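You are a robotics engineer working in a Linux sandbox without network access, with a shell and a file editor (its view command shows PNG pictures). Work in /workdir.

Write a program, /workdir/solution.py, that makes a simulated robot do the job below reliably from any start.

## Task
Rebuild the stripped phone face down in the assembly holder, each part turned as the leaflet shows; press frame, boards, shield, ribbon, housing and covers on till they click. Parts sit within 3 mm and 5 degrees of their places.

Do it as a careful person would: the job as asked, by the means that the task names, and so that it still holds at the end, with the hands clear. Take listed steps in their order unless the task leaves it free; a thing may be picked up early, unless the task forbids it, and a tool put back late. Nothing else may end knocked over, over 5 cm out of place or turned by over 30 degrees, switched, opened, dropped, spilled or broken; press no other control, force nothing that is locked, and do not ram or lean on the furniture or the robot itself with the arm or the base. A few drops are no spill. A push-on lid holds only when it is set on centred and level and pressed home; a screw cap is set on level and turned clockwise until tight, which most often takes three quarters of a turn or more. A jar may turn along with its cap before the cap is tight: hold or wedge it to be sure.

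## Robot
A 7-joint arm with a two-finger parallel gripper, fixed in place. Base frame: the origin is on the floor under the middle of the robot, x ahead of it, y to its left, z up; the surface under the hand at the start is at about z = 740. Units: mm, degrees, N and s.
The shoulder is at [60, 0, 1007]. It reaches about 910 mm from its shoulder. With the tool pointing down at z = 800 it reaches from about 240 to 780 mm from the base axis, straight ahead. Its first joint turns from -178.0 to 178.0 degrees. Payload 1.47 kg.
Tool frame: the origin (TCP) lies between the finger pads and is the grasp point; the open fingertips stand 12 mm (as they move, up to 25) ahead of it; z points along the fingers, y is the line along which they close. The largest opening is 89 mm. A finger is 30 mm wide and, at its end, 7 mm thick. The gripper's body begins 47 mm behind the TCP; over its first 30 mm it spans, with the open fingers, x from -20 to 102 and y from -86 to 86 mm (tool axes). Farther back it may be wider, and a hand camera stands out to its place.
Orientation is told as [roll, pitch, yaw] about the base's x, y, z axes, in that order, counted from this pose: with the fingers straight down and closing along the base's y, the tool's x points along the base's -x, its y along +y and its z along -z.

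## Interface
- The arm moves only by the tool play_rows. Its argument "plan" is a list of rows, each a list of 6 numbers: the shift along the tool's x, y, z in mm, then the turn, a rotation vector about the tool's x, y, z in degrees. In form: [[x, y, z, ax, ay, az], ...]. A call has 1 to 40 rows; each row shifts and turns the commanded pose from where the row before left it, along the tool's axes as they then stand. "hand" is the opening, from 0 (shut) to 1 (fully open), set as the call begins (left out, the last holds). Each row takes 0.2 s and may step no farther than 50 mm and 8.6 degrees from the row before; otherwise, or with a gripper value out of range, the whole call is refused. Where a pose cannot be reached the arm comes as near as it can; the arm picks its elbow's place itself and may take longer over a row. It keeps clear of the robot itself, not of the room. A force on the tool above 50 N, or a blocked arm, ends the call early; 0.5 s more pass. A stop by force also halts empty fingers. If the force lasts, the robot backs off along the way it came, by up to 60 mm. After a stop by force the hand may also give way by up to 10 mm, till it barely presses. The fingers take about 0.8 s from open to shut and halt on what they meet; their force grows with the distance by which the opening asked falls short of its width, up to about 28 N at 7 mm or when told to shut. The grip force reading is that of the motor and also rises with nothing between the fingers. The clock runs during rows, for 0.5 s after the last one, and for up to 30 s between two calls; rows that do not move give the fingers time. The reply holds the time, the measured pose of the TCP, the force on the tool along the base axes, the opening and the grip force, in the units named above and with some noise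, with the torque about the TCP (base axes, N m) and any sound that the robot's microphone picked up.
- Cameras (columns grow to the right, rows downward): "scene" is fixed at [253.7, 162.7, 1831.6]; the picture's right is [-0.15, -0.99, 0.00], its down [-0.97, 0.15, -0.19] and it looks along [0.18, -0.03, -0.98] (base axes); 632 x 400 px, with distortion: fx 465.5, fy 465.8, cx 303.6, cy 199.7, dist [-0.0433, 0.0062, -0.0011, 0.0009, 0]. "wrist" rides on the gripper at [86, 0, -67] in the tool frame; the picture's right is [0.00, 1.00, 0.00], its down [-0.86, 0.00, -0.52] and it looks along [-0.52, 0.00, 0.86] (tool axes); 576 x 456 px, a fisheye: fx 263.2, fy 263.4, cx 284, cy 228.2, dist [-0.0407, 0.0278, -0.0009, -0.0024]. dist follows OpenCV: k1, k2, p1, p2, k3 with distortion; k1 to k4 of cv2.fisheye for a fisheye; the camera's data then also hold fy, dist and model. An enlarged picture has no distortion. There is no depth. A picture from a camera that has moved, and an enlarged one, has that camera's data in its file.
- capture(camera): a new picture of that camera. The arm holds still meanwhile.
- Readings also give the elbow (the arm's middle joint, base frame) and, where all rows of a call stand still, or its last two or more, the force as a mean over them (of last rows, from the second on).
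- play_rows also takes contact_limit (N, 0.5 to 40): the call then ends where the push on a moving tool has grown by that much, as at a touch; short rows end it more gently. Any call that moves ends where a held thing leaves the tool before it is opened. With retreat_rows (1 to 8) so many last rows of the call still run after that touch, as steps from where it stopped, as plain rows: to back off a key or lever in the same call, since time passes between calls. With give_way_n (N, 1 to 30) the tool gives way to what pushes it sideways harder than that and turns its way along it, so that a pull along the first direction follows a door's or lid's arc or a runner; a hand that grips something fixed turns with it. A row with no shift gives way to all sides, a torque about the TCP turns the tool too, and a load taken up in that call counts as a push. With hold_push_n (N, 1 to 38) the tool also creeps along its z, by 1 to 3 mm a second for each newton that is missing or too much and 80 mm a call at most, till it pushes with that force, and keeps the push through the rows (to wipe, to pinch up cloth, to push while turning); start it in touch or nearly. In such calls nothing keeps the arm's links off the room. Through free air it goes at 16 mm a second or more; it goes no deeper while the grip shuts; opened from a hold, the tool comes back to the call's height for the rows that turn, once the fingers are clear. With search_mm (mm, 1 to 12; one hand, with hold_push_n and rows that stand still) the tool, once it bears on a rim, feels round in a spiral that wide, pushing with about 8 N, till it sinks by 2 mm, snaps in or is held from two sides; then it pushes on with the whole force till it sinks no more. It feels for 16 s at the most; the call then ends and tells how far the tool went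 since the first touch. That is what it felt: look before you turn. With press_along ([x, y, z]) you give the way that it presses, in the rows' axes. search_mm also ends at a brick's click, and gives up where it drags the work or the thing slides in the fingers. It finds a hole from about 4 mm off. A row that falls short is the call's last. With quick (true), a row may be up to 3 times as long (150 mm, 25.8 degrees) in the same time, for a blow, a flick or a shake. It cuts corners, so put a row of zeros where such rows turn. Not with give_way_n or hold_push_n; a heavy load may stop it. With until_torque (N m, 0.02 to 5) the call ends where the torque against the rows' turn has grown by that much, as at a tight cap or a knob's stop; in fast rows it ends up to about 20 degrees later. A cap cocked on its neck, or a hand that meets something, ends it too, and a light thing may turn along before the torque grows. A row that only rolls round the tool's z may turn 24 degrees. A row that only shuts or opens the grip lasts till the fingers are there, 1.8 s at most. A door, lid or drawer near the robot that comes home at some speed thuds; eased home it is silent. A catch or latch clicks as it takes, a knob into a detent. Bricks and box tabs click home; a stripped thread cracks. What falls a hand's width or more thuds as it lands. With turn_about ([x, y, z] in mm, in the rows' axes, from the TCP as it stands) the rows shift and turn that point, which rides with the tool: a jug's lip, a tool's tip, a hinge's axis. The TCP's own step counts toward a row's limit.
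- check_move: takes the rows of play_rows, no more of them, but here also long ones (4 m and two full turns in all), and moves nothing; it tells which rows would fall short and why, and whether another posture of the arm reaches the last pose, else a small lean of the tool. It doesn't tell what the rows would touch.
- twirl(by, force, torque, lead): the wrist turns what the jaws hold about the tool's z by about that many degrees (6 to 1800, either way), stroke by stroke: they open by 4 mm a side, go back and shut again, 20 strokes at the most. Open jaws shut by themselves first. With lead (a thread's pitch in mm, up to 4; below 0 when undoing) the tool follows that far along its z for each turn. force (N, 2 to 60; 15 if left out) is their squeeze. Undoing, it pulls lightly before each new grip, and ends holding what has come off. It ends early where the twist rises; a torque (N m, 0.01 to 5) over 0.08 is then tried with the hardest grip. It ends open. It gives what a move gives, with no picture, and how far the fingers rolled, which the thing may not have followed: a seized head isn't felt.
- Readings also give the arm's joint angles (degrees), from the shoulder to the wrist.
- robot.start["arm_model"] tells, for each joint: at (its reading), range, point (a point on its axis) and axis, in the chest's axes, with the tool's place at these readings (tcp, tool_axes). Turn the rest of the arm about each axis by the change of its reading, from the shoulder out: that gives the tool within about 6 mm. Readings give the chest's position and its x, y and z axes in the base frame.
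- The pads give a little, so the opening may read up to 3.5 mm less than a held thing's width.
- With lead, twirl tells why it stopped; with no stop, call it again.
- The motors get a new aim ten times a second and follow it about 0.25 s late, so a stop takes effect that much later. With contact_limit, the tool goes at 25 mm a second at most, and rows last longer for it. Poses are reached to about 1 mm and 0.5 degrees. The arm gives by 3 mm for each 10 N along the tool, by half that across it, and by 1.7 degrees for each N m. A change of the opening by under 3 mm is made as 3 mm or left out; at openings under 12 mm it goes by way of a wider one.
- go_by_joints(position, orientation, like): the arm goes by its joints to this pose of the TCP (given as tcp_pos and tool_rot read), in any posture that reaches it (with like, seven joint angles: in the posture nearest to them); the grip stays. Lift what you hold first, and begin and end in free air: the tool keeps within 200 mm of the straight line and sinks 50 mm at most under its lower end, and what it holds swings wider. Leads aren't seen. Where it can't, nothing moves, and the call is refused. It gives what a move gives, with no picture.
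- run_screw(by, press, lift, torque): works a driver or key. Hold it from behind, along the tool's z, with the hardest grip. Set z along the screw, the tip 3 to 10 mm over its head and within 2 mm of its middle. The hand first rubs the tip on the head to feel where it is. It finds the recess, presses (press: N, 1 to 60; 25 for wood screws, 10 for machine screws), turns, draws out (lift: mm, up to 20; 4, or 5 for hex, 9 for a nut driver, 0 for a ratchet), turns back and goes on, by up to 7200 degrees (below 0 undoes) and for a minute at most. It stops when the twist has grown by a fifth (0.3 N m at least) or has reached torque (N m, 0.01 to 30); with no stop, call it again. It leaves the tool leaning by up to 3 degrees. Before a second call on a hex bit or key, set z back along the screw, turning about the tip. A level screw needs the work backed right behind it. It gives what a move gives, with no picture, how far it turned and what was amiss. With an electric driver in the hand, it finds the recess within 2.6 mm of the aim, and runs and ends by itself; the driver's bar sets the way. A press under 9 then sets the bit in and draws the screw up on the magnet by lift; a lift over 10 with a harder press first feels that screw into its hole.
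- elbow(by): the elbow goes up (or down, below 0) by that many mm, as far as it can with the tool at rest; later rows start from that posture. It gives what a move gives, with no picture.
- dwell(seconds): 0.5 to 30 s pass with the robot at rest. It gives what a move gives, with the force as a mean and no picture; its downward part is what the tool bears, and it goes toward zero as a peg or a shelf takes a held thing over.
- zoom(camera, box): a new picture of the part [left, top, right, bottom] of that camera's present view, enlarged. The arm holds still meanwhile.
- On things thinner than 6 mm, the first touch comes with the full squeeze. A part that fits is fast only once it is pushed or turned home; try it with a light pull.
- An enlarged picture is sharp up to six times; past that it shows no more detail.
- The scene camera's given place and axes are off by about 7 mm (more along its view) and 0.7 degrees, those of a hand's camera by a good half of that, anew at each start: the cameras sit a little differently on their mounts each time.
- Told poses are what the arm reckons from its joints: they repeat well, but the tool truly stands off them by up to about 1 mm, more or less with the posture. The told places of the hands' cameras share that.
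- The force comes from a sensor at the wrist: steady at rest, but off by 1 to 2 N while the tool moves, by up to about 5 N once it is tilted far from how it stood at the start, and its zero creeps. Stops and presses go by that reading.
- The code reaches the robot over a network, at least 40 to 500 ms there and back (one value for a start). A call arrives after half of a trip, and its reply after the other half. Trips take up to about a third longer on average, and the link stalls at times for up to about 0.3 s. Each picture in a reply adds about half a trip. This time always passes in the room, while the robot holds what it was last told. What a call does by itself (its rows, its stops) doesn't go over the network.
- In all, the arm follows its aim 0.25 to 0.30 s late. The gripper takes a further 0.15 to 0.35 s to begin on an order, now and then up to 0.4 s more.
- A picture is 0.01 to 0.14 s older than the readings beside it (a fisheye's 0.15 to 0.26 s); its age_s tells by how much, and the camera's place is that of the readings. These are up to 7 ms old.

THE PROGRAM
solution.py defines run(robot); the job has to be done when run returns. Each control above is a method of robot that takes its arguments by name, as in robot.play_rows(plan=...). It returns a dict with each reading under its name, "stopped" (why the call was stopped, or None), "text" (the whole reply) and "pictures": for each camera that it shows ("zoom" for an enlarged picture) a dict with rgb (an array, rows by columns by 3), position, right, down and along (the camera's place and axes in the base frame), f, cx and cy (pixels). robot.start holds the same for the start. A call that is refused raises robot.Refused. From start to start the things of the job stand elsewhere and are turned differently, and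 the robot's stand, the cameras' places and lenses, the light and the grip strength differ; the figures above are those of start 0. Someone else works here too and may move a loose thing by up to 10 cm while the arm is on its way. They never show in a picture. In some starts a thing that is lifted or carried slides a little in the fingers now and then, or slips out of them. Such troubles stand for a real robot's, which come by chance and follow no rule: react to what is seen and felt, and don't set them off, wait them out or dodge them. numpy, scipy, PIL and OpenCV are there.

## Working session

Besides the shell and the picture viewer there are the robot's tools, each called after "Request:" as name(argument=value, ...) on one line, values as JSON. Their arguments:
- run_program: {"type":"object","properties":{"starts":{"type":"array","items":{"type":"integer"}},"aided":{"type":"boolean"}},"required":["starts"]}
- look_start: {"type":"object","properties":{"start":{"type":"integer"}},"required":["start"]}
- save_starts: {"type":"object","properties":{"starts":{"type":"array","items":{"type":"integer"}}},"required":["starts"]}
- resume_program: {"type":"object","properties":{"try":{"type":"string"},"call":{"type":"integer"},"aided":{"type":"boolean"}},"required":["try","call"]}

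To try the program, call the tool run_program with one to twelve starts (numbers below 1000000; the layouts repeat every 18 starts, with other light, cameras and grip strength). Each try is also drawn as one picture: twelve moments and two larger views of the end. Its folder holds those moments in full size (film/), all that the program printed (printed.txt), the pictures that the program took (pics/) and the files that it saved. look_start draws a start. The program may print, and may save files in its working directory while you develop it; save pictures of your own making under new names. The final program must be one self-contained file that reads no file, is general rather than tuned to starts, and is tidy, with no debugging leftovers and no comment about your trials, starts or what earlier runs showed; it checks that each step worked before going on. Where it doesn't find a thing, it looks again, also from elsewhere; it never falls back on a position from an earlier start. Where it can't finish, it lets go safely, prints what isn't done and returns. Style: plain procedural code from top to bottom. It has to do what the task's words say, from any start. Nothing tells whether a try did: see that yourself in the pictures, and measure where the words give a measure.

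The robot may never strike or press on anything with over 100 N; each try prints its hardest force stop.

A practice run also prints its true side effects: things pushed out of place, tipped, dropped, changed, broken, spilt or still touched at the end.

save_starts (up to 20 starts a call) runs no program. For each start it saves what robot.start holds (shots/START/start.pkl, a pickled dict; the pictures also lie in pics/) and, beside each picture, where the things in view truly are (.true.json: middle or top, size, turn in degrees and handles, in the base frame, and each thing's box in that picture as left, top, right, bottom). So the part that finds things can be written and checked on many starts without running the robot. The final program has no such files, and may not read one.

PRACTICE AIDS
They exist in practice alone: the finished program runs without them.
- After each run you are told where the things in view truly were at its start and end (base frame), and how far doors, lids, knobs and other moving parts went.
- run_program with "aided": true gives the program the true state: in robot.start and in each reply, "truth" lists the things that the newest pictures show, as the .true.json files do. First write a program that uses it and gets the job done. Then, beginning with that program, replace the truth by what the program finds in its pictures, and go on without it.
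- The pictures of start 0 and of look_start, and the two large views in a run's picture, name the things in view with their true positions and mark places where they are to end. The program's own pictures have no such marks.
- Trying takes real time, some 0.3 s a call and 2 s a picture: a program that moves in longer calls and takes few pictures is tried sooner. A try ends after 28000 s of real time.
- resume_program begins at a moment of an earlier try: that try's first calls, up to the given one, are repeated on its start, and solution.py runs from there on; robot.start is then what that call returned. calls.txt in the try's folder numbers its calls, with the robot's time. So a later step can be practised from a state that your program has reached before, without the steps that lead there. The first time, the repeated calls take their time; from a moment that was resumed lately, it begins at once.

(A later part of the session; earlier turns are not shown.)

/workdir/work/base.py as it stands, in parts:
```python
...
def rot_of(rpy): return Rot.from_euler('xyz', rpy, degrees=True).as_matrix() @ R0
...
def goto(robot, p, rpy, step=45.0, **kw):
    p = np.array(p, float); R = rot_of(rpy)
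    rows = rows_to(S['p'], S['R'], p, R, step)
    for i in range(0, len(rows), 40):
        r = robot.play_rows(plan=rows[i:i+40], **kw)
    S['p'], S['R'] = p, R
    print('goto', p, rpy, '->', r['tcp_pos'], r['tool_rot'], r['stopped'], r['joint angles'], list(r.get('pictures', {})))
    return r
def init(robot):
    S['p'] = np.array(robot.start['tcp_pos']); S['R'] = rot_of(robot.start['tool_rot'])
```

Request:
run_program(starts=[0], aided=true)

```text
start 0: the program ran to its end; ended at 6 s after 9 calls; force stops 0; side effects: none; picture: runs/002_start0/film.png
truly, at the start (base frame, mm): copper backed screen middle [428.0, 358.0, 754.0], turned -92.0 degrees; large camera module middle [623.0, 205.0, 756.0], turned -105.0 degrees; gold camera module middle [611.0, 162.0, 756.0], turned -105.0 degrees; blue selfie camera middle [378.0, 92.0, 743.0], turned 2.0 degrees; red ear speaker middle [571.0, 173.0, 755.0], turned -105.0 degrees; round vibration motor middle [542.0, 227.0, 755.0], turned -105.0 degrees; black loudspeaker middle [502.0, 238.0, 756.0], turned -105.0 degrees; yellow headphone jack middle [530.0, 184.0, 756.0], turned -105.0 degrees; white pouch battery middle [360.0, -98.0, 755.0], turned -71.0 degrees; pocketed middle frame middle [431.0, 458.0, 756.0], turned -92.0 degrees; large teal circuit board middle [487.0, -35.0, 754.0], turned -71.0 degrees; small teal port board middle [440.0, -51.0, 755.0], turned -71.0 degrees; silver shield can middle [490.0, 195.0, 754.0], turned -105.0 degrees; orange ribbon link middle [481.0, -84.0, 753.0], turned -71.0 degrees; black inner housing middle [516.0, -210.0, 752.0], turned -89.0 degrees; steel blue back plate middle [517.0, -310.0, 754.0], turned -89.0 degrees
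truly, at the end (base frame, mm): copper backed screen middle [428.0, 358.0, 754.0], turned -92.0 degrees; large camera module middle [623.0, 205.0, 756.0], turned -105.0 degrees; gold camera module middle [611.0, 162.0, 756.0], turned -105.0 degrees; red ear speaker middle [571.0, 173.0, 755.0], turned -105.0 degrees; round vibration motor middle [542.0, 227.0, 755.0], turned -105.0 degrees; black loudspeaker middle [502.0, 238.0, 756.0], turned -105.0 degrees; white pouch battery middle [360.0, -98.0, 755.0], turned -71.0 degrees; pocketed middle frame middle [431.0, 458.0, 756.0], turned -92.0 degrees; small teal port board middle [440.0, -51.0, 755.0], turned -71.0 degrees; silver shield can middle [490.0, 195.0, 754.0], turned -105.0 degrees; black inner housing middle [516.0, -210.0, 752.0], turned -89.0 degrees; steel blue back plate middle [517.0, -310.0, 754.0], turned -89.0 degrees; twin lens cover middle [451.0, 229.0, 755.0], turned -105.0 degrees; phone rebuild leaflet middle [798.0, 48.0, 873.0], turned -88.0 degrees; small parts rest middle [536.0, 206.0, 746.0], turned -105.0 degrees; circuit rest middle [418.0, -78.0, 746.0], turned -71.0 degrees
['Refused', 'start']
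goto [620.  60. 960.] [0, -45, 0] -> [620.3, 61.2, 960.4] [-0.2, -44.7, 0.2] None [100.6, -53.4, -83.2, 130.4, -101.9, 47.8, -108.4] []
t: 1.9
tcp_pos: [620.3, 61.2, 960.4]
tool_rot: [-0.2, -44.7, 0.2]
ft_force: [1.2, 0.9, -0.1]
wrist_torque: [-0.11, 0.09, -0.1]
opening: 88.9
finger_force: 0.1
joint angles: [100.6, -53.4, -83.2, 130.4, -101.9, 47.8, -108.4]
elbow: [154.0, -218.3, 1187.0]
joints allow a turn about the tool's z of: [300.0, -70.0]
chest position: [-0.1, -0.1, 1006.9]
chest axes: [[1.0, 0.0001, 0.0], [-0.0001, 1.0, 0.0], [0.0, 0.0, 1.0]]
taken
3.99 times; it has an f, cx and cy of its own
{'position': array([511.4,  61.1, 946.3]), 'right': array([-3.0e-04,  1.0e+00, -1.9e-03]), 'down': array([0.2411, 0.002 , 0.9706]), 'along': array([ 9.706e-01, -2.000e-04, -2.411e-01]), 'f': 1049.9, 'cx': -128.5, 'cy': 279.4, 'age_s': 0.163, 'rgb': (576, 576, 3)}
{'position': array([ 253.7,  162.7, 1831.6]), 'right': array([-0.1508, -0.9886,  0.    ]), 'down': array([-0.9712,  0.1482, -0.1868]), 'along': array([ 0.1847, -0.0282, -0.9824]), 'f': 1324.6, 'cx': 283.5, 'cy': 597.6, 'age_s': 0.074, 'rgb': (396, 632, 3)}
```

```bash
cd /workdir && ls runs/002_start0 runs/002_start0/pics; cat runs/002_start0/calls.txt
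```

```text
runs/002_start0:
calls.txt
film
film.png
pics
printed.txt
solution.py

runs/002_start0/pics:
000_scene.json
000_scene.png
000_wrist.json
000_wrist.png
002_wrist.json
002_wrist.png
003_zoom.json
003_zoom.png
004_zoom.json
004_zoom.png
005_zoom.json
005_zoom.png
006_zoom.json
006_zoom.png
007_zoom.json
007_zoom.png
009_zoom.json
009_zoom.png
010_zoom.json
010_zoom.png
1 1.9 s play_rows
2 2.3 s capture
3 2.8 s zoom
4 3.3 s zoom
5 3.9 s zoom
6 4.5 s zoom
7 5.0 s zoom
8 5.5 s zoom
9 6.1 s zoom
```

View /workdir/runs/002_start0/pics/002_wrist.png

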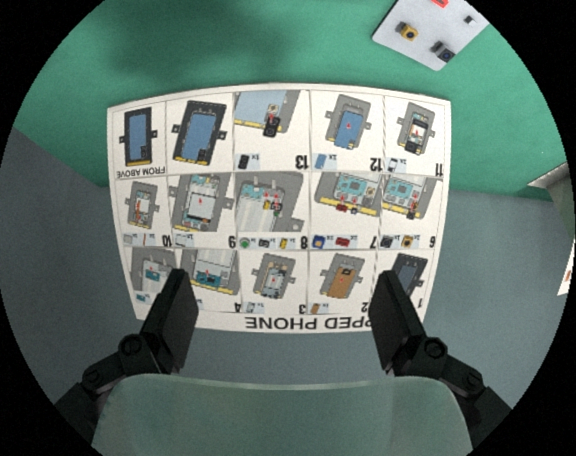

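View /workdir/runs/002_start0/film.png

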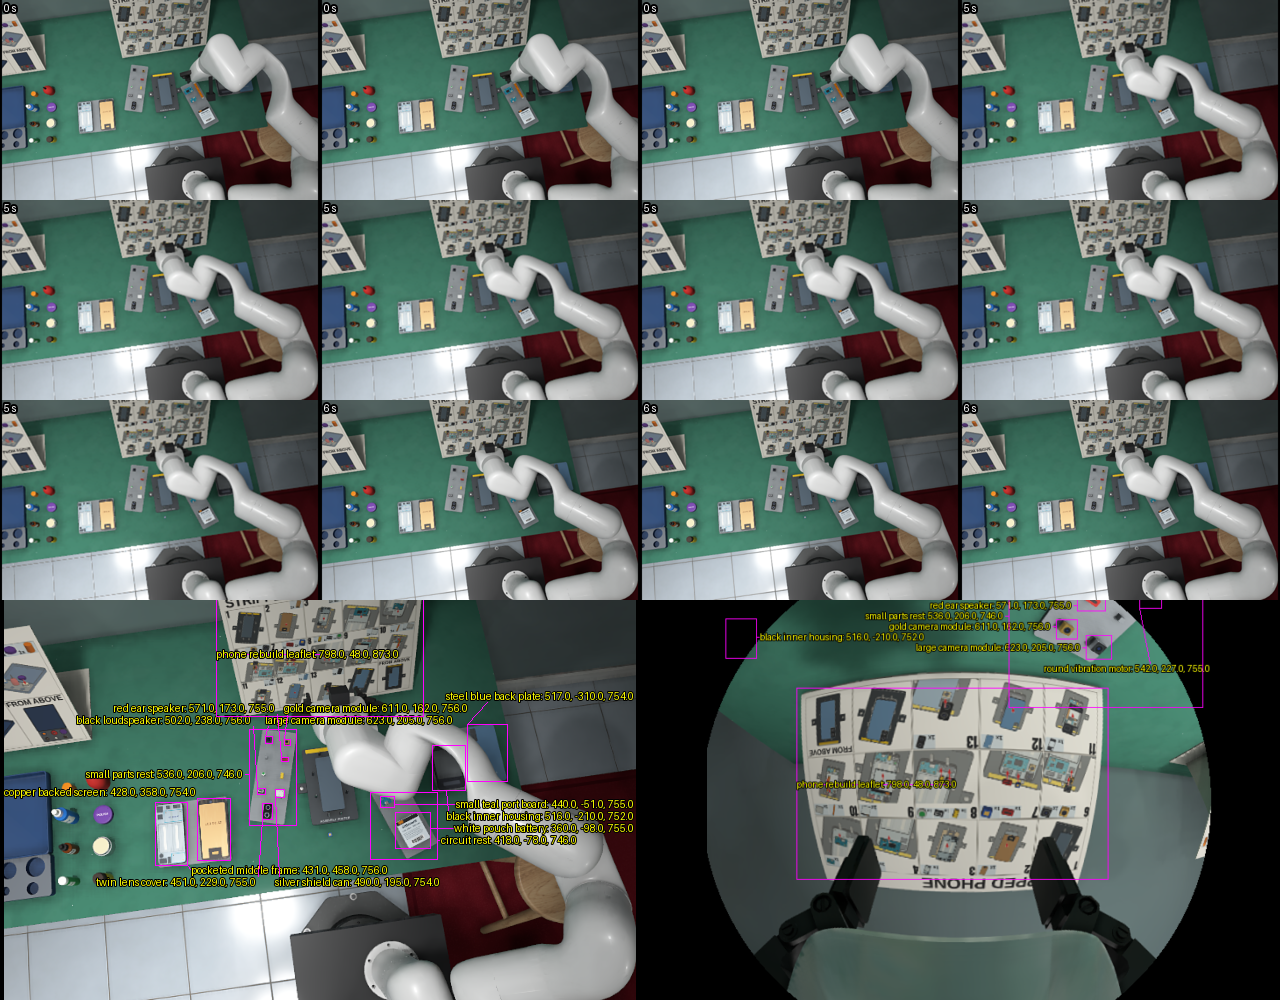

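```bash
cd /workdir && cat work/base.py > solution.py; cat >> solution.py <<'E'
def run(robot):
    init(robot)
    out = []
    for y in (170, 48, -75):
        r = goto(robot, [660, y, 1010], [0, -35, 0])
        r = robot.capture(camera='wrist')
        out.append(r['pictures']['wrist'])
        for cy in (70, 150, 230):
          for cx in ((238, 330) if y != 48 else (284,)):
            r = robot.zoom(camera='wrist', box=[cx-50, cy-50, cx+50, cy+50])
            out.append(r['pictures']['zoom'])
    pickle.dump(out, open('leaf.pkl', 'wb'))
E
```

```text
(no output)
```

Request:
run_program(starts=[0], aided=true)

```text
start 0: the program ran to its end; ended at 16 s after 21 calls; force stops 0; side effects: none; picture: runs/003_start0/film.png
truly, at the start (base frame, mm): copper backed screen middle [428.0, 358.0, 754.0], turned -92.0 degrees; large camera module middle [623.0, 205.0, 756.0], turned -105.0 degrees; gold camera module middle [611.0, 162.0, 756.0], turned -105.0 degrees; blue selfie camera middle [378.0, 92.0, 743.0], turned 2.0 degrees; red ear speaker middle [571.0, 173.0, 755.0], turned -105.0 degrees; round vibration motor middle [542.0, 227.0, 755.0], turned -105.0 degrees; black loudspeaker middle [502.0, 238.0, 756.0], turned -105.0 degrees; yellow headphone jack middle [530.0, 184.0, 756.0], turned -105.0 degrees; white pouch battery middle [360.0, -98.0, 755.0], turned -71.0 degrees; pocketed middle frame middle [431.0, 458.0, 756.0], turned -92.0 degrees; large teal circuit board middle [487.0, -35.0, 754.0], turned -71.0 degrees; small teal port board middle [440.0, -51.0, 755.0], turned -71.0 degrees; silver shield can middle [490.0, 195.0, 754.0], turned -105.0 degrees; orange ribbon link middle [481.0, -84.0, 753.0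], turned -71.0 degrees; black inner housing middle [516.0, -210.0, 752.0], turned -89.0 degrees; steel blue back plate middle [517.0, -310.0, 754.0], turned -89.0 degrees
truly, at the end (base frame, mm): copper backed screen middle [428.0, 358.0, 754.0], turned -92.0 degrees; large camera module middle [623.0, 205.0, 756.0], turned -105.0 degrees; gold camera module middle [611.0, 162.0, 756.0], turned -105.0 degrees; red ear speaker middle [571.0, 173.0, 755.0], turned -105.0 degrees; black loudspeaker middle [502.0, 238.0, 756.0], turned -105.0 degrees; white pouch battery middle [360.0, -98.0, 755.0], turned -71.0 degrees; pocketed middle frame middle [431.0, 458.0, 756.0], turned -92.0 degrees; large teal circuit board middle [487.0, -35.0, 754.0], turned -71.0 degrees; small teal port board middle [440.0, -51.0, 755.0], turned -71.0 degrees; silver shield can middle [490.0, 195.0, 754.0], turned -105.0 degrees; orange ribbon link middle [481.0, -84.0, 753.0], turned -71.0 degrees; black inner housing middle [516.0, -210.0, 752.0], turned -89.0 degrees; steel blue back plate middle [517.0, -310.0, 754.0], turned -89.0 degrees; twin lens cover middle [451.0, 229.0, 755.0], turned -105.0 degrees; phone rebuild leaflet middle [798.0, 48.0, 873.0], turned -88.0 degrees; wide parts rest middle [517.0, -260.0, 746.0], turned -89.0 degrees
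goto [ 660.  170. 1010.] [0, -35, 0] -> [660.4, 169.3, 1009.8] [-0.1, -35.0, 0.3] None [127.8, -44.5, -90.2, 108.0, -77.6, 57.4, -117.1] []
goto [ 660.   48. 1010.] [0, -35, 0] -> [659.3, 48.0, 1010.2] [0.0, -35.1, 0.4] None [108.0, -49.0, -84.0, 114.2, -77.2, 53.5, -128.7] []
goto [ 660.  -75. 1010.] [0, -35, 0] -> [659.9, -75.7, 1009.5] [0.1, -35.1, 0.2] None [95.5, -55.7, -82.9, 113.4, -76.0, 52.6, -143.4] []
```

```bash
cd /workdir && ls runs/003_start0; python3 - <<'E'
import pickle,numpy as np,cv2
L=pickle.load(open('runs/003_start0/leaf.pkl','rb'))
print([(p['rgb'].shape,p['f']) for p in L])
w=[p for p in L if 'dist' in p]
cv2.imwrite('work/t.png',np.hstack([p['rgb'][::-1,::-1,::-1] for p in w]))
E
```

```text
calls.txt
film
film.png
leaf.pkl
pics
printed.txt
solution.py
[((456, 576, 3), 263.2), ((576, 576, 3), 859.2), ((576, 576, 3), 859.2), ((576, 576, 3), 1257.7), ((576, 576, 3), 1257.7), ((576, 576, 3), 1419.2), ((576, 576, 3), 1419.2), ((456, 576, 3), 263.2), ((576, 576, 3), 935.4), ((576, 576, 3), 1324.4), ((576, 576, 3), 1473.8), ((456, 576, 3), 263.2), ((576, 576, 3), 859.2), ((576, 576, 3), 859.2), ((576, 576, 3), 1257.7), ((576, 576, 3), 1257.7), ((576, 576, 3), 1419.2), ((576, 576, 3), 1419.2)]
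```

View /workdir/work/t.png

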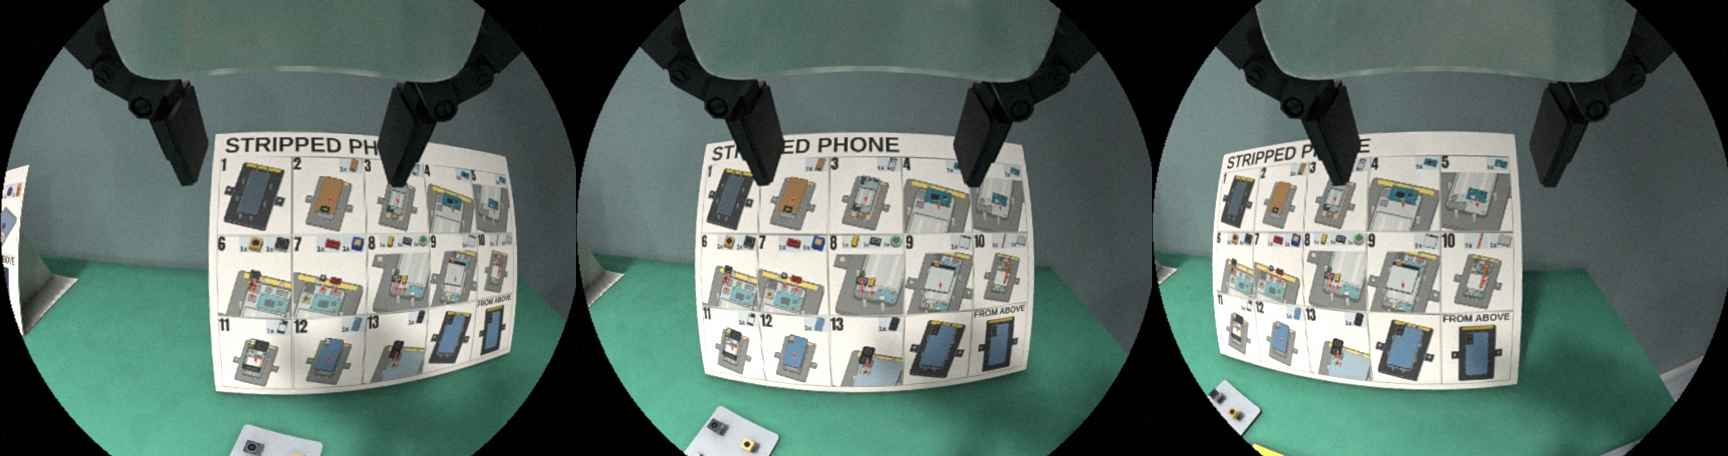

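```bash
cd /workdir && cat > work/geo.py <<'E'
import numpy as np, cv2
def project(pic, P):
    P=np.asarray(P,float)
    d=P-pic['position']
    x=d@pic['right'];y=d@pic['down'];z=d@pic['along']
    fy=pic.get('fy',pic['f'])
    m=pic.get('model')
    if m=='fisheye':
        r=np.hypot(x,y);th=np.arctan2(r,z);k=pic['dist']
        t2=th*th
        td=th*(1+t2*(k[0]+t2*(k[1]+t2*(k[2]+t2*k[3]))))
        s=td/np.maximum(r,1e-9)
        return np.stack([pic['cx']+pic['f']*x*s,pic['cy']+fy*y*s],-1)
    z=np.maximum(z,1e-6)
    x=x/z;y=y/z
    if m=='radial':
        k1,k2,p1,p2,k3=pic['dist'];r2=x*x+y*y
        g=1+r2*(k1+r2*(k2+r2*k3))
        x,y=x*g+2*p1*x*y+p2*(r2+2*x*x),y*g+p1*(r2+2*y*y)+2*p2*x*y
    return np.stack([pic['cx']+pic['f']*x,pic['cy']+fy*y],-1)
def warp(pic,o,ex,ey,w,h,s):
    u=(np.arange(int(w*s))+.5)/s-w/2;v=(np.arange(int(h*s))+.5)/s-h/2
    P=np.asarray(o,float)+u[None,:,None]*np.asarray(ex,float)+v[:,None,None]*np.asarray(ey,float)
    uv=project(pic,P).astype(np.float32)
    im=cv2.remap(pic['rgb'],uv[...,0],uv[...,1],cv2.INTER_CUBIC)
    H,W=pic['rgb'].shape[:2]
    m=np.minimum(np.minimum(uv[...,0],W-1-uv[...,0]),np.minimum(uv[...,1],H-1-uv[...,1]))
    return im,m
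def ray(pic,uv):
    uv=np.asarray(uv,float)
    x=(uv[...,0]-pic['cx'])/pic['f'];y=(uv[...,1]-pic['cy'])/pic.get('fy',pic['f'])
    m=pic.get('model');z=np.ones_like(x)
    if m=='fisheye':
        td=np.hypot(x,y);th=td.copy();k=pic['dist']
        for _ in range(8):
            t2=th*th;th=td/(1+t2*(k[0]+t2*(k[1]+t2*(k[2]+t2*k[3]))))
        s=np.sin(th)/np.maximum(td,1e-9);x=x*s;y=y*s;z=np.cos(th)
    elif m=='radial':
        k1,k2,p1,p2,k3=pic['dist'];x0,y0=x,y
        for _ in range(8):
            r2=x*x+y*y;g=1+r2*(k1+r2*(k2+r2*k3))
            x,y=(x0-2*p1*x*y-p2*(r2+2*x*x))/g,(y0-p1*(r2+2*y*y)-2*p2*x*y)/g
    d=x[...,None]*pic['right']+y[...,None]*pic['down']+z[...,None]*pic['along']
    return d/np.linalg.norm(d,axis=-1,keepdims=True)
def onplane(pic,uv,z):
    d=ray(pic,uv);return pic['position']+d*((z-pic['position'][2])/d[...,2])[...,None]
E
python3 - <<'E'
import sys;sys.path.insert(0,'work')
from geo import *
import pickle
L=pickle.load(open('runs/003_start0/leaf.pkl','rb'))
w=[p for p in L if 'dist' in p]
# triangulate corners
def tri(obs):
    A=np.zeros((3,3));b=np.zeros(3)
    for p,uv in obs:
        d=ray(p,uv);M=np.eye(3)-np.outer(d,d);A+=M;b+=M@p['position']
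    return np.linalg.solve(A,b)
def c(i,x,y): return (w[i],[575-(x-576*i),455-y])
TL=tri([c(0,216,134),c(1,707,144),c(2,1223,151)]);TR=tri([c(0,506,156),c(1,1022,144),c(2,1514,134)])
BL=tri([c(0,216,391),c(1,705,374),c(2,1220,351)]);BR=tri([c(0,510,353),c(1,1026,368),c(2,1517,384)])
print(TL,TR,BL,BR)
o=(TL+TR+BL+BR)/4;ex=TR+BR-TL-BL;ex/=np.linalg.norm(ex);ey=BL+BR-TL-TR;ey/=np.linalg.norm(ey)
s=5
out=np.zeros((300*s,420*s,3),np.uint8);best=np.zeros((300*s,420*s))
for p in L:
    if 'dist' in p: continue
    im,m=warp(p,o,ex,ey,420,300,s)
    dark=cv2.blur((im.max(2)<45).astype(np.float32),(61,61))>0.7
    m=np.where(cv2.dilate(dark.astype(np.uint8),np.ones((61,61)))>0,np.minimum(m,0.01),m)
    k=m>best;out[k]=im[k];best[k]=m[k]
cv2.imwrite('work/leaf.png',out[...,::-1])
cv2.imwrite('work/leafA.png',out[100:1100,:1250,::-1])
cv2.imwrite('work/leafB.png',out[100:1100,850:,::-1])
cv2.imwrite('work/leafC.png',out[950:,:,::-1])
E
```

```text
[ 853.25251526  257.74974117 1002.31881915] [ 863.71612971 -160.47973954  997.72502472] [703.27596883 256.10495309 743.08482649] [ 715.59511912 -164.2286012   734.90175031]
```

View /workdir/work/leaf.png

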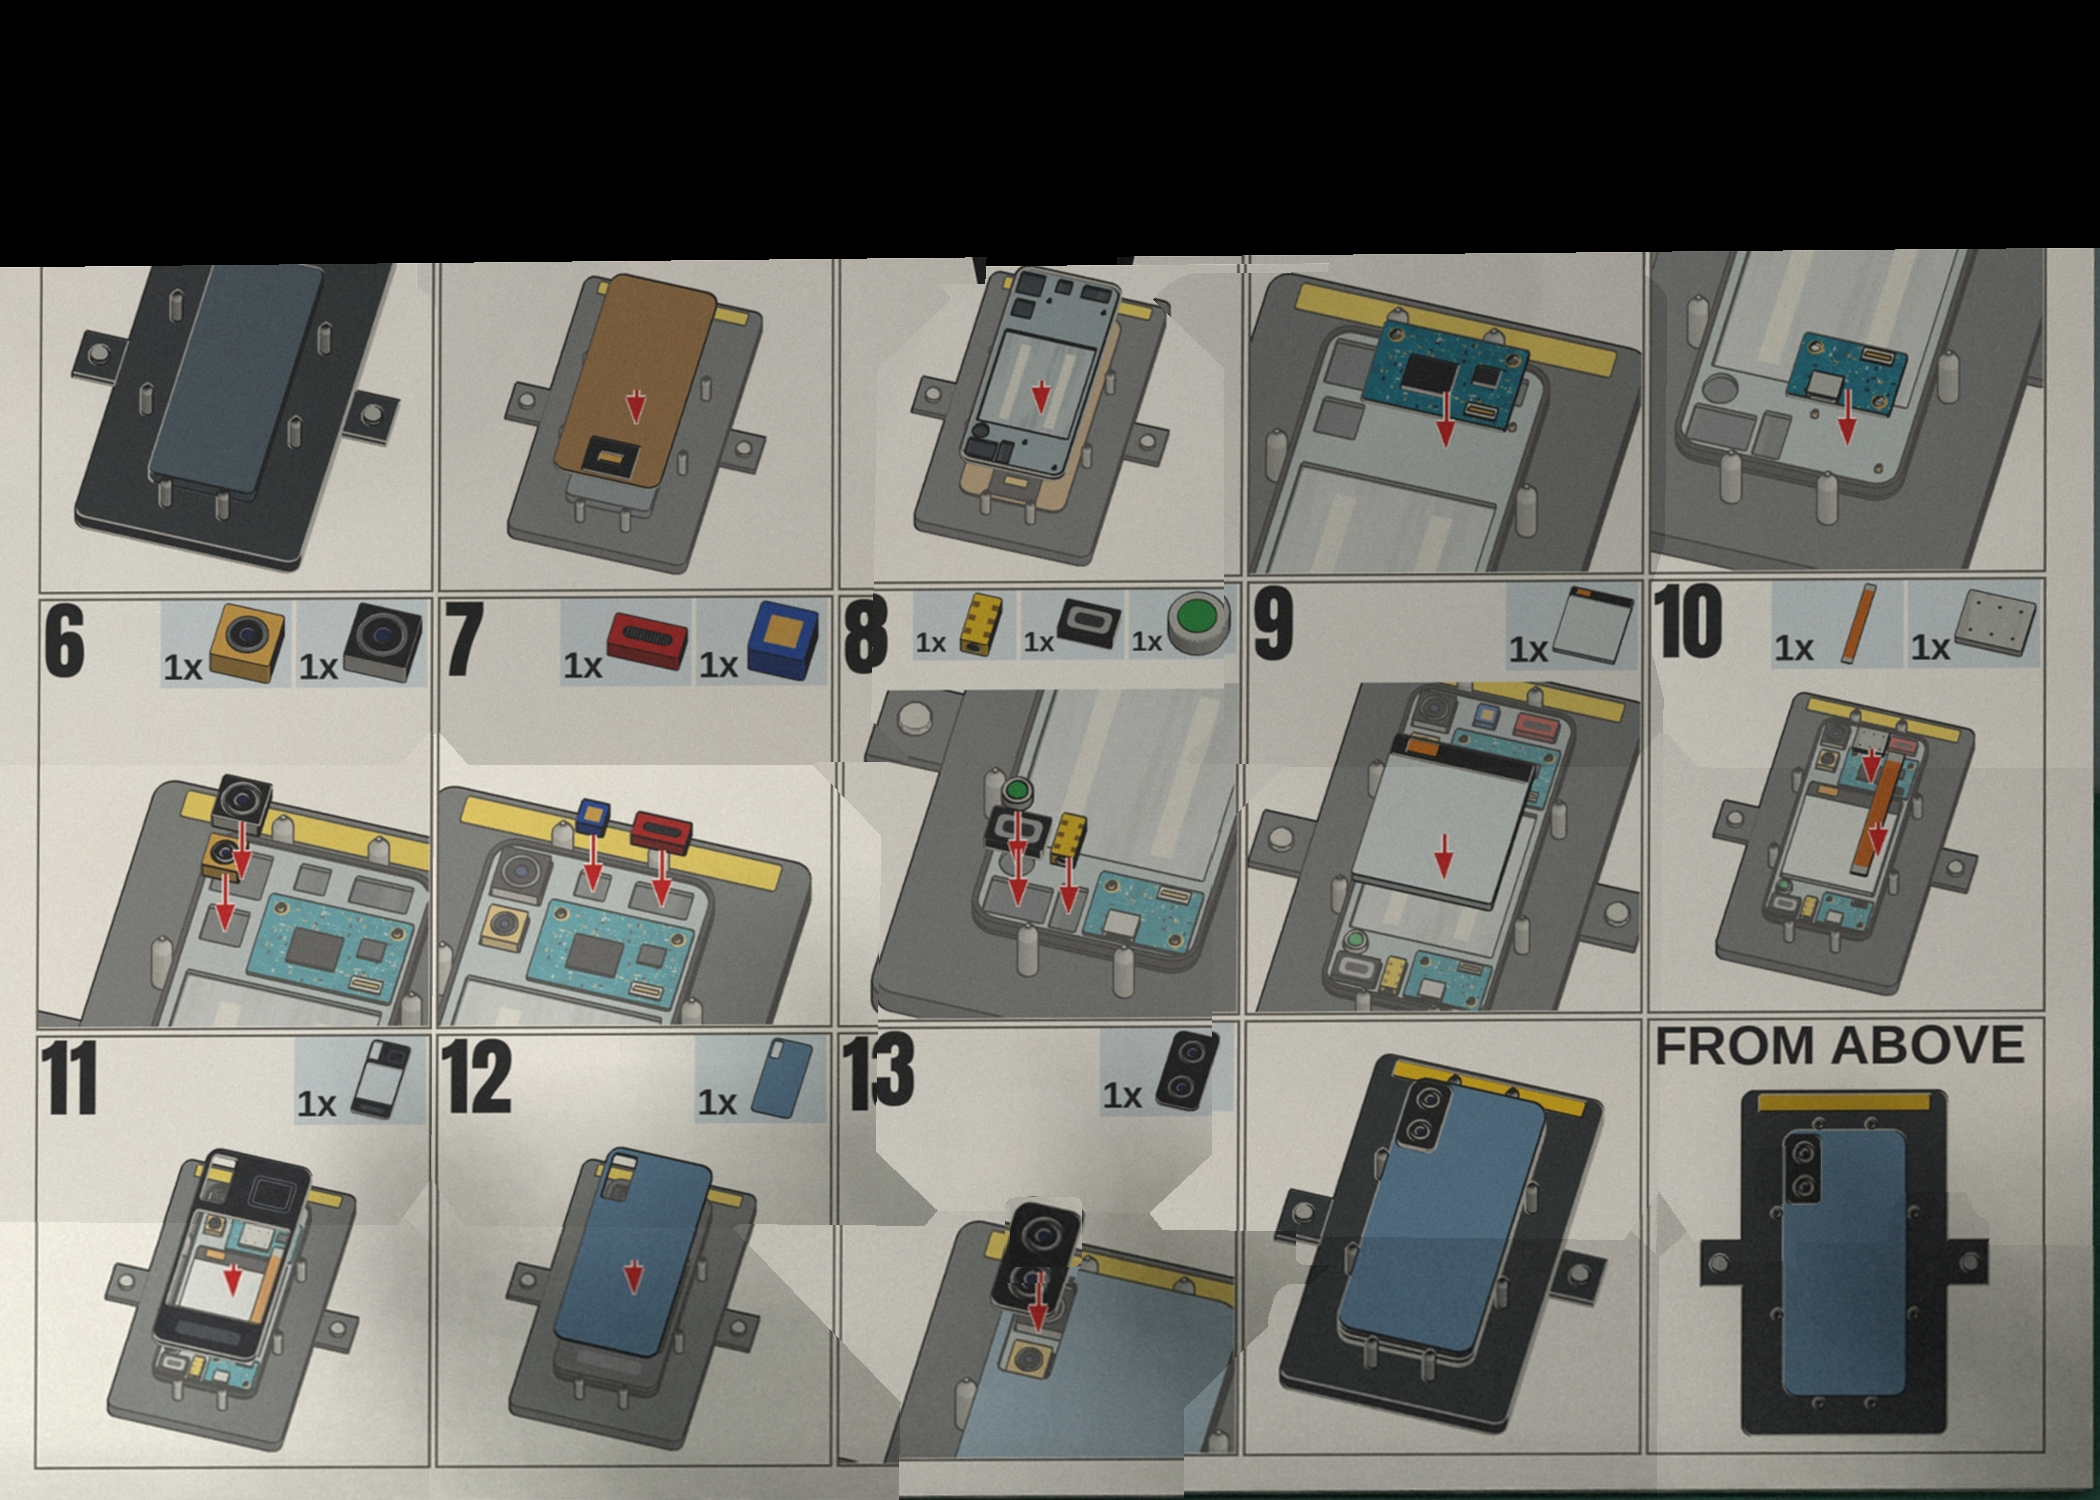

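```bash
cd /workdir && cat work/geo.py >> work/base.py && cat >> work/base.py <<'E'
CAMP=np.array([86.,0,-67])
def zoom_at(robot, wr, P, half):
    pts=np.array([[dx,dy,0] for dx in(-half,0,half) for dy in (-half,0,half)])+P
    uv=project(wr,pts); a=uv.min(0); b=uv.max(0)
    a=np.maximum(a,0); b=np.minimum(b,[575,455])
    r=robot.zoom(camera='wrist',box=[int(a[0]),int(a[1]),int(b[0]),int(b[1])])
    return r
def cam_to(robot, C, rpy):
    R=rot_of(rpy)
    return goto(robot, np.array(C,float)-R@CAMP, rpy)
E
cat work/base.py > solution.py; cat >> solution.py <<'E'
def run(robot):
    init(robot)
    out = {}
    T={}
    def look(name, C, targets, rpy=(0,0,0)):
        cam_to(robot, C, rpy)
        r = robot.capture(camera='wrist'); wr=r['pictures']['wrist']
        for t in r['truth']: T[t['name']]=t
        out[name]=[wr]
        for P,h in targets:
            r=zoom_at(robot,wr,np.array(P,float),h); out[name].append(r['pictures']['zoom'])
            for t in r['truth']: T[t['name']]=t
    look('holder',[470,65,930],[([500,65,755],45),([430,62,755],45),([560,65,755],45),([490,65,755],100)])
    look('small',[520,205,900],[([610,185,755],35),([555,195,755],35),([505,215,755],35),([455,228,755],35)])
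    look('screen',[410,358,900],[([465,358,755],42),([392,358,755],42)])
    look('frame',[410,458,900],[([467,458,755],42),([395,458,755],42)])
    look('circ',[430,-60,900],[([487,-35,755],28),([440,-51,755],24),([481,-84,755],48),([360,-98,755],45)])
    look('housing',[500,-210,900],[([552,-210,755],42),([480,-210,755],42)])
    look('plate',[500,-310,900],[([552,-310,755],42),([480,-310,755],42)])
    pickle.dump(out, open('looks.pkl', 'wb'))
    for t in T.values(): print(t)
E
```

```text
(no output)
```

Request:
run_program(starts=[0], aided=true)

```text
start 0: the program ran to its end; ended at 30 s after 34 calls; force stops 0; side effects: none; picture: runs/004_start0/film.png
truly, at the start (base frame, mm): copper backed screen middle [428.0, 358.0, 754.0], turned -92.0 degrees; large camera module middle [623.0, 205.0, 756.0], turned -105.0 degrees; gold camera module middle [611.0, 162.0, 756.0], turned -105.0 degrees; blue selfie camera middle [378.0, 92.0, 743.0], turned 2.0 degrees; red ear speaker middle [571.0, 173.0, 755.0], turned -105.0 degrees; round vibration motor middle [542.0, 227.0, 755.0], turned -105.0 degrees; black loudspeaker middle [502.0, 238.0, 756.0], turned -105.0 degrees; yellow headphone jack middle [530.0, 184.0, 756.0], turned -105.0 degrees; white pouch battery middle [360.0, -98.0, 755.0], turned -71.0 degrees; pocketed middle frame middle [431.0, 458.0, 756.0], turned -92.0 degrees; large teal circuit board middle [487.0, -35.0, 754.0], turned -71.0 degrees; small teal port board middle [440.0, -51.0, 755.0], turned -71.0 degrees; silver shield can middle [490.0, 195.0, 754.0], turned -105.0 degrees; orange ribbon link middle [481.0, -84.0, 753.0], turned -71.0 degrees; black inner housing middle [516.0, -210.0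, 752.0], turned -89.0 degrees; steel blue back plate middle [517.0, -310.0, 754.0], turned -89.0 degrees
truly, at the end (base frame, mm): copper backed screen middle [428.0, 358.0, 754.0], turned -92.0 degrees; large camera module middle [623.0, 205.0, 756.0], turned -105.0 degrees; gold camera module middle [611.0, 162.0, 756.0], turned -105.0 degrees; red ear speaker middle [571.0, 173.0, 755.0], turned -105.0 degrees; black loudspeaker middle [502.0, 238.0, 756.0], turned -105.0 degrees; white pouch battery middle [360.0, -98.0, 755.0], turned -71.0 degrees; pocketed middle frame middle [431.0, 458.0, 756.0], turned -92.0 degrees; large teal circuit board middle [487.0, -35.0, 754.0], turned -71.0 degrees; small teal port board middle [440.0, -51.0, 755.0], turned -71.0 degrees; silver shield can middle [490.0, 195.0, 754.0], turned -105.0 degrees; orange ribbon link middle [481.0, -84.0, 753.0], turned -71.0 degrees; black inner housing middle [516.0, -210.0, 752.0], turned -89.0 degrees; steel blue back plate middle [517.0, -310.0, 754.0], turned -89.0 degrees; twin lens cover middle [451.0, 229.0, 755.0], turned -105.0 degrees; wide parts rest middle [517.0, -260.0, 746.0], turned -89.0 degrees; circuit rest middle [418.0, -78.0, 746.0], turned -71.0 degrees
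]}
{'name': 'gold camera module', 'centre': [611.0, 162.0, 756.0], 'size': [11.0, 11.0, 6.0], 'yaw': -105.0, 'tilt': 0, 'foot_top_z': [753.0, 759.0]}
{'name': 'blue selfie camera', 'centre': [378.0, 92.0, 743.0], 'size': [8.0, 8.0, 5.0], 'yaw': 2.0, 'tilt': 0, 'foot_top_z': [740.0, 745.0]}
{'name': 'red ear speaker', 'centre': [571.0, 173.0, 755.0], 'size': [16.0, 8.0, 5.0], 'yaw': -105.0, 'tilt': 0, 'foot_top_z': [753.0, 758.0]}
{'name': 'round vibration motor', 'centre': [542.0, 227.0, 755.0], 'size': [9.0, 9.0, 5.0], 'yaw': -105.0, 'tilt': 0, 'foot_top_z': [753.0, 758.0]}
{'name': 'black loudspeaker', 'centre': [502.0, 238.0, 756.0], 'size': [17.0, 11.0, 5.0], 'yaw': -105.0, 'tilt': 0, 'foot_top_z': [753.0, 758.0]}
{'name': 'yellow headphone jack', 'centre': [530.0, 184.0, 756.0], 'size': [7.0, 14.0, 5.0], 'yaw': -105.0, 'tilt': 0, 'foot_top_z': [753.0, 758.0]}
{'name': 'white pouch battery', 'centre': [360.0, -98.0, 755.0], 'size': [56.0, 66.0, 5.0], 'yaw': -71.0, 'tilt': 0, 'foot_top_z': [753.0, 758.0]}
{'name': 'pocketed middle frame', 'centre': [431.0, 458.0, 756.0], 'size': [66.0, 142.0, 6.0], 'yaw': -92.0, 'tilt': 0, 'foot_top_z': [753.0, 759.0]}
{'name': 'large teal circuit board', 'centre': [487.0, -35.0, 754.0], 'size': [42.0, 27.0, 2.0], 'yaw': -71.0, 'tilt': 0, 'foot_top_z': [753.0, 755.0]}
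{'name': 'small teal port board', 'centre': [440.0, -51.0, 755.0], 'size': [30.0, 21.0, 4.0], 'yaw': -71.0, 'tilt': 0, 'foot_top_z': [753.0, 757.0]}
{'name': 'silver shield can', 'centre': [490.0, 195.0, 754.0], 'size': [19.0, 16.0, 3.0], 'yaw': -105.0, 'tilt': 0, 'foot_top_z': [753.0, 756.0]}
{'name': 'orange ribbon link', 'centre': [481.0, -84.0, 753.0], 'size': [10.0, 87.0, 2.0], 'yaw': -71.0, 'tilt': 0, 'foot_top_z': [752.0, 754.0]}
{'name': 'black inner housing', 'centre': [516.0, -210.0, 752.0], 'size': [66.0, 142.0, 5.0], 'yaw': -89.0, 'tilt': 0, 'foot_top_z': [749.0, 754.0]}
{'name': 'steel blue back plate', 'centre': [517.0, -310.0, 754.0], 'size': [66.0, 142.0, 1.0], 'yaw': -89.0, 'tilt': 0, 'foot_top_z': [753.0, 754.0]}
{'name': 'twin lens cover', 'centre': [451.0, 229.0, 755.0], 'size': [19.0, 37.0, 3.0], 'yaw': -105.0, 'tilt': 0, 'foot_top_z': [753.0, 756.0]}
{'name': 'wide parts rest', 'centre': [517.0, -260.0, 746.0], 'size': [170.0, 150.0, 13.0], 'yaw': -89.0, 'tilt': 0, 'foot_top_z': [740.0, 753.0]}
{'name': 'circuit rest', 'centre': [418.0, -78.0, 746.0], 'size': [84.0, 226.0, 13.0], 'yaw': -71.0, 'tilt': 0, 'foot_top_z': [740.0, 753.0]}
```

```bash
cd /workdir && python3 - <<'E'
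import pickle,numpy as np,cv2
L=pickle.load(open('runs/004_start0/looks.pkl','rb'))
def mont(ps,name,n=3):
    H=576
    ims=[]
    for p in ps:
        im=np.zeros((H,H,3),np.uint8);a=p['rgb'][::-1,::-1,::-1];im[:a.shape[0],:a.shape[1]]=a;ims.append(im)
    while len(ims)%n: ims.append(np.zeros((H,H,3),np.uint8))
    cv2.imwrite(name,np.vstack([np.hstack(ims[i:i+n]) for i in range(0,len(ims),n)]))
mont(L['holder'],'work/m1.png');mont(L['small'],'work/m2.png');mont(L['screen']+L['frame'],'work/m3.png');mont(L['circ'],'work/m4.png');mont(L['housing']+L['plate'],'work/m5.png')
E
grep -v goto runs/004_start0/printed.txt | cut -c1-150 | head -3;  grep goto runs/004_start0/printed.txt
```

```text
{'name': 'copper backed screen', 'centre': [428.0, 358.0, 754.0], 'size': [66.0, 142.0, 2.0], 'yaw': -92.0, 'tilt': 0, 'foot_top_z': [753.0, 755.0]}
{'name': 'large camera module', 'centre': [623.0, 205.0, 756.0], 'size': [14.0, 14.0, 6.0], 'yaw': -105.0, 'tilt': 0, 'foot_top_z': [753.0, 759.0]}
{'name': 'gold camera module', 'centre': [611.0, 162.0, 756.0], 'size': [11.0, 11.0, 6.0], 'yaw': -105.0, 'tilt': 0, 'foot_top_z': [753.0, 759.0]}
goto [556.  65. 863.] (0, 0, 0) -> [556.3, 64.6, 863.1] [-0.1, 0.1, 0.0] None [118.2, -56.4, -93.7, 113.9, -59.7, 74.2, -133.3] []
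goto [606. 205. 833.] (0, 0, 0) -> [606.5, 204.3, 833.0] [0.0, -0.1, 0.0] None [148.0, -61.7, -104.8, 94.5, -61.9, 74.7, -125.1] []
goto [496. 358. 833.] (0, 0, 0) -> [495.8, 358.1, 833.1] [0.0, -0.1, 0.1] None [163.4, -60.0, -103.7, 99.8, -61.5, 73.2, -104.9] []
goto [496. 458. 833.] (0, 0, 0) -> [496.6, 429.3, 832.0] [0.1, 0.0, -0.1] None [175.4, -77.3, -92.4, 85.0, -77.1, 88.7, -99.9] []
goto [516. -60. 833.] (0, 0, 0) -> [516.0, -88.9, 832.4] [0.0, -0.1, -0.1] None [95.1, -81.7, -83.0, 121.8, -79.3, 91.4, -142.3] []
goto [ 586. -210.  833.] (0, 0, 0) -> [585.0, -238.6, 832.0] [0.2, 0.0, -0.1] None [100.0, -82.1, -86.4, 95.0, -81.7, 92.8, -164.5] []
goto [ 586. -310.  833.] (0, 0, 0) -> [584.4, -323.6, 832.4] [0.1, -0.2, -0.1] None [100.6, -87.7, -81.7, 83.5, -88.5, 98.3, -175.5] []
```

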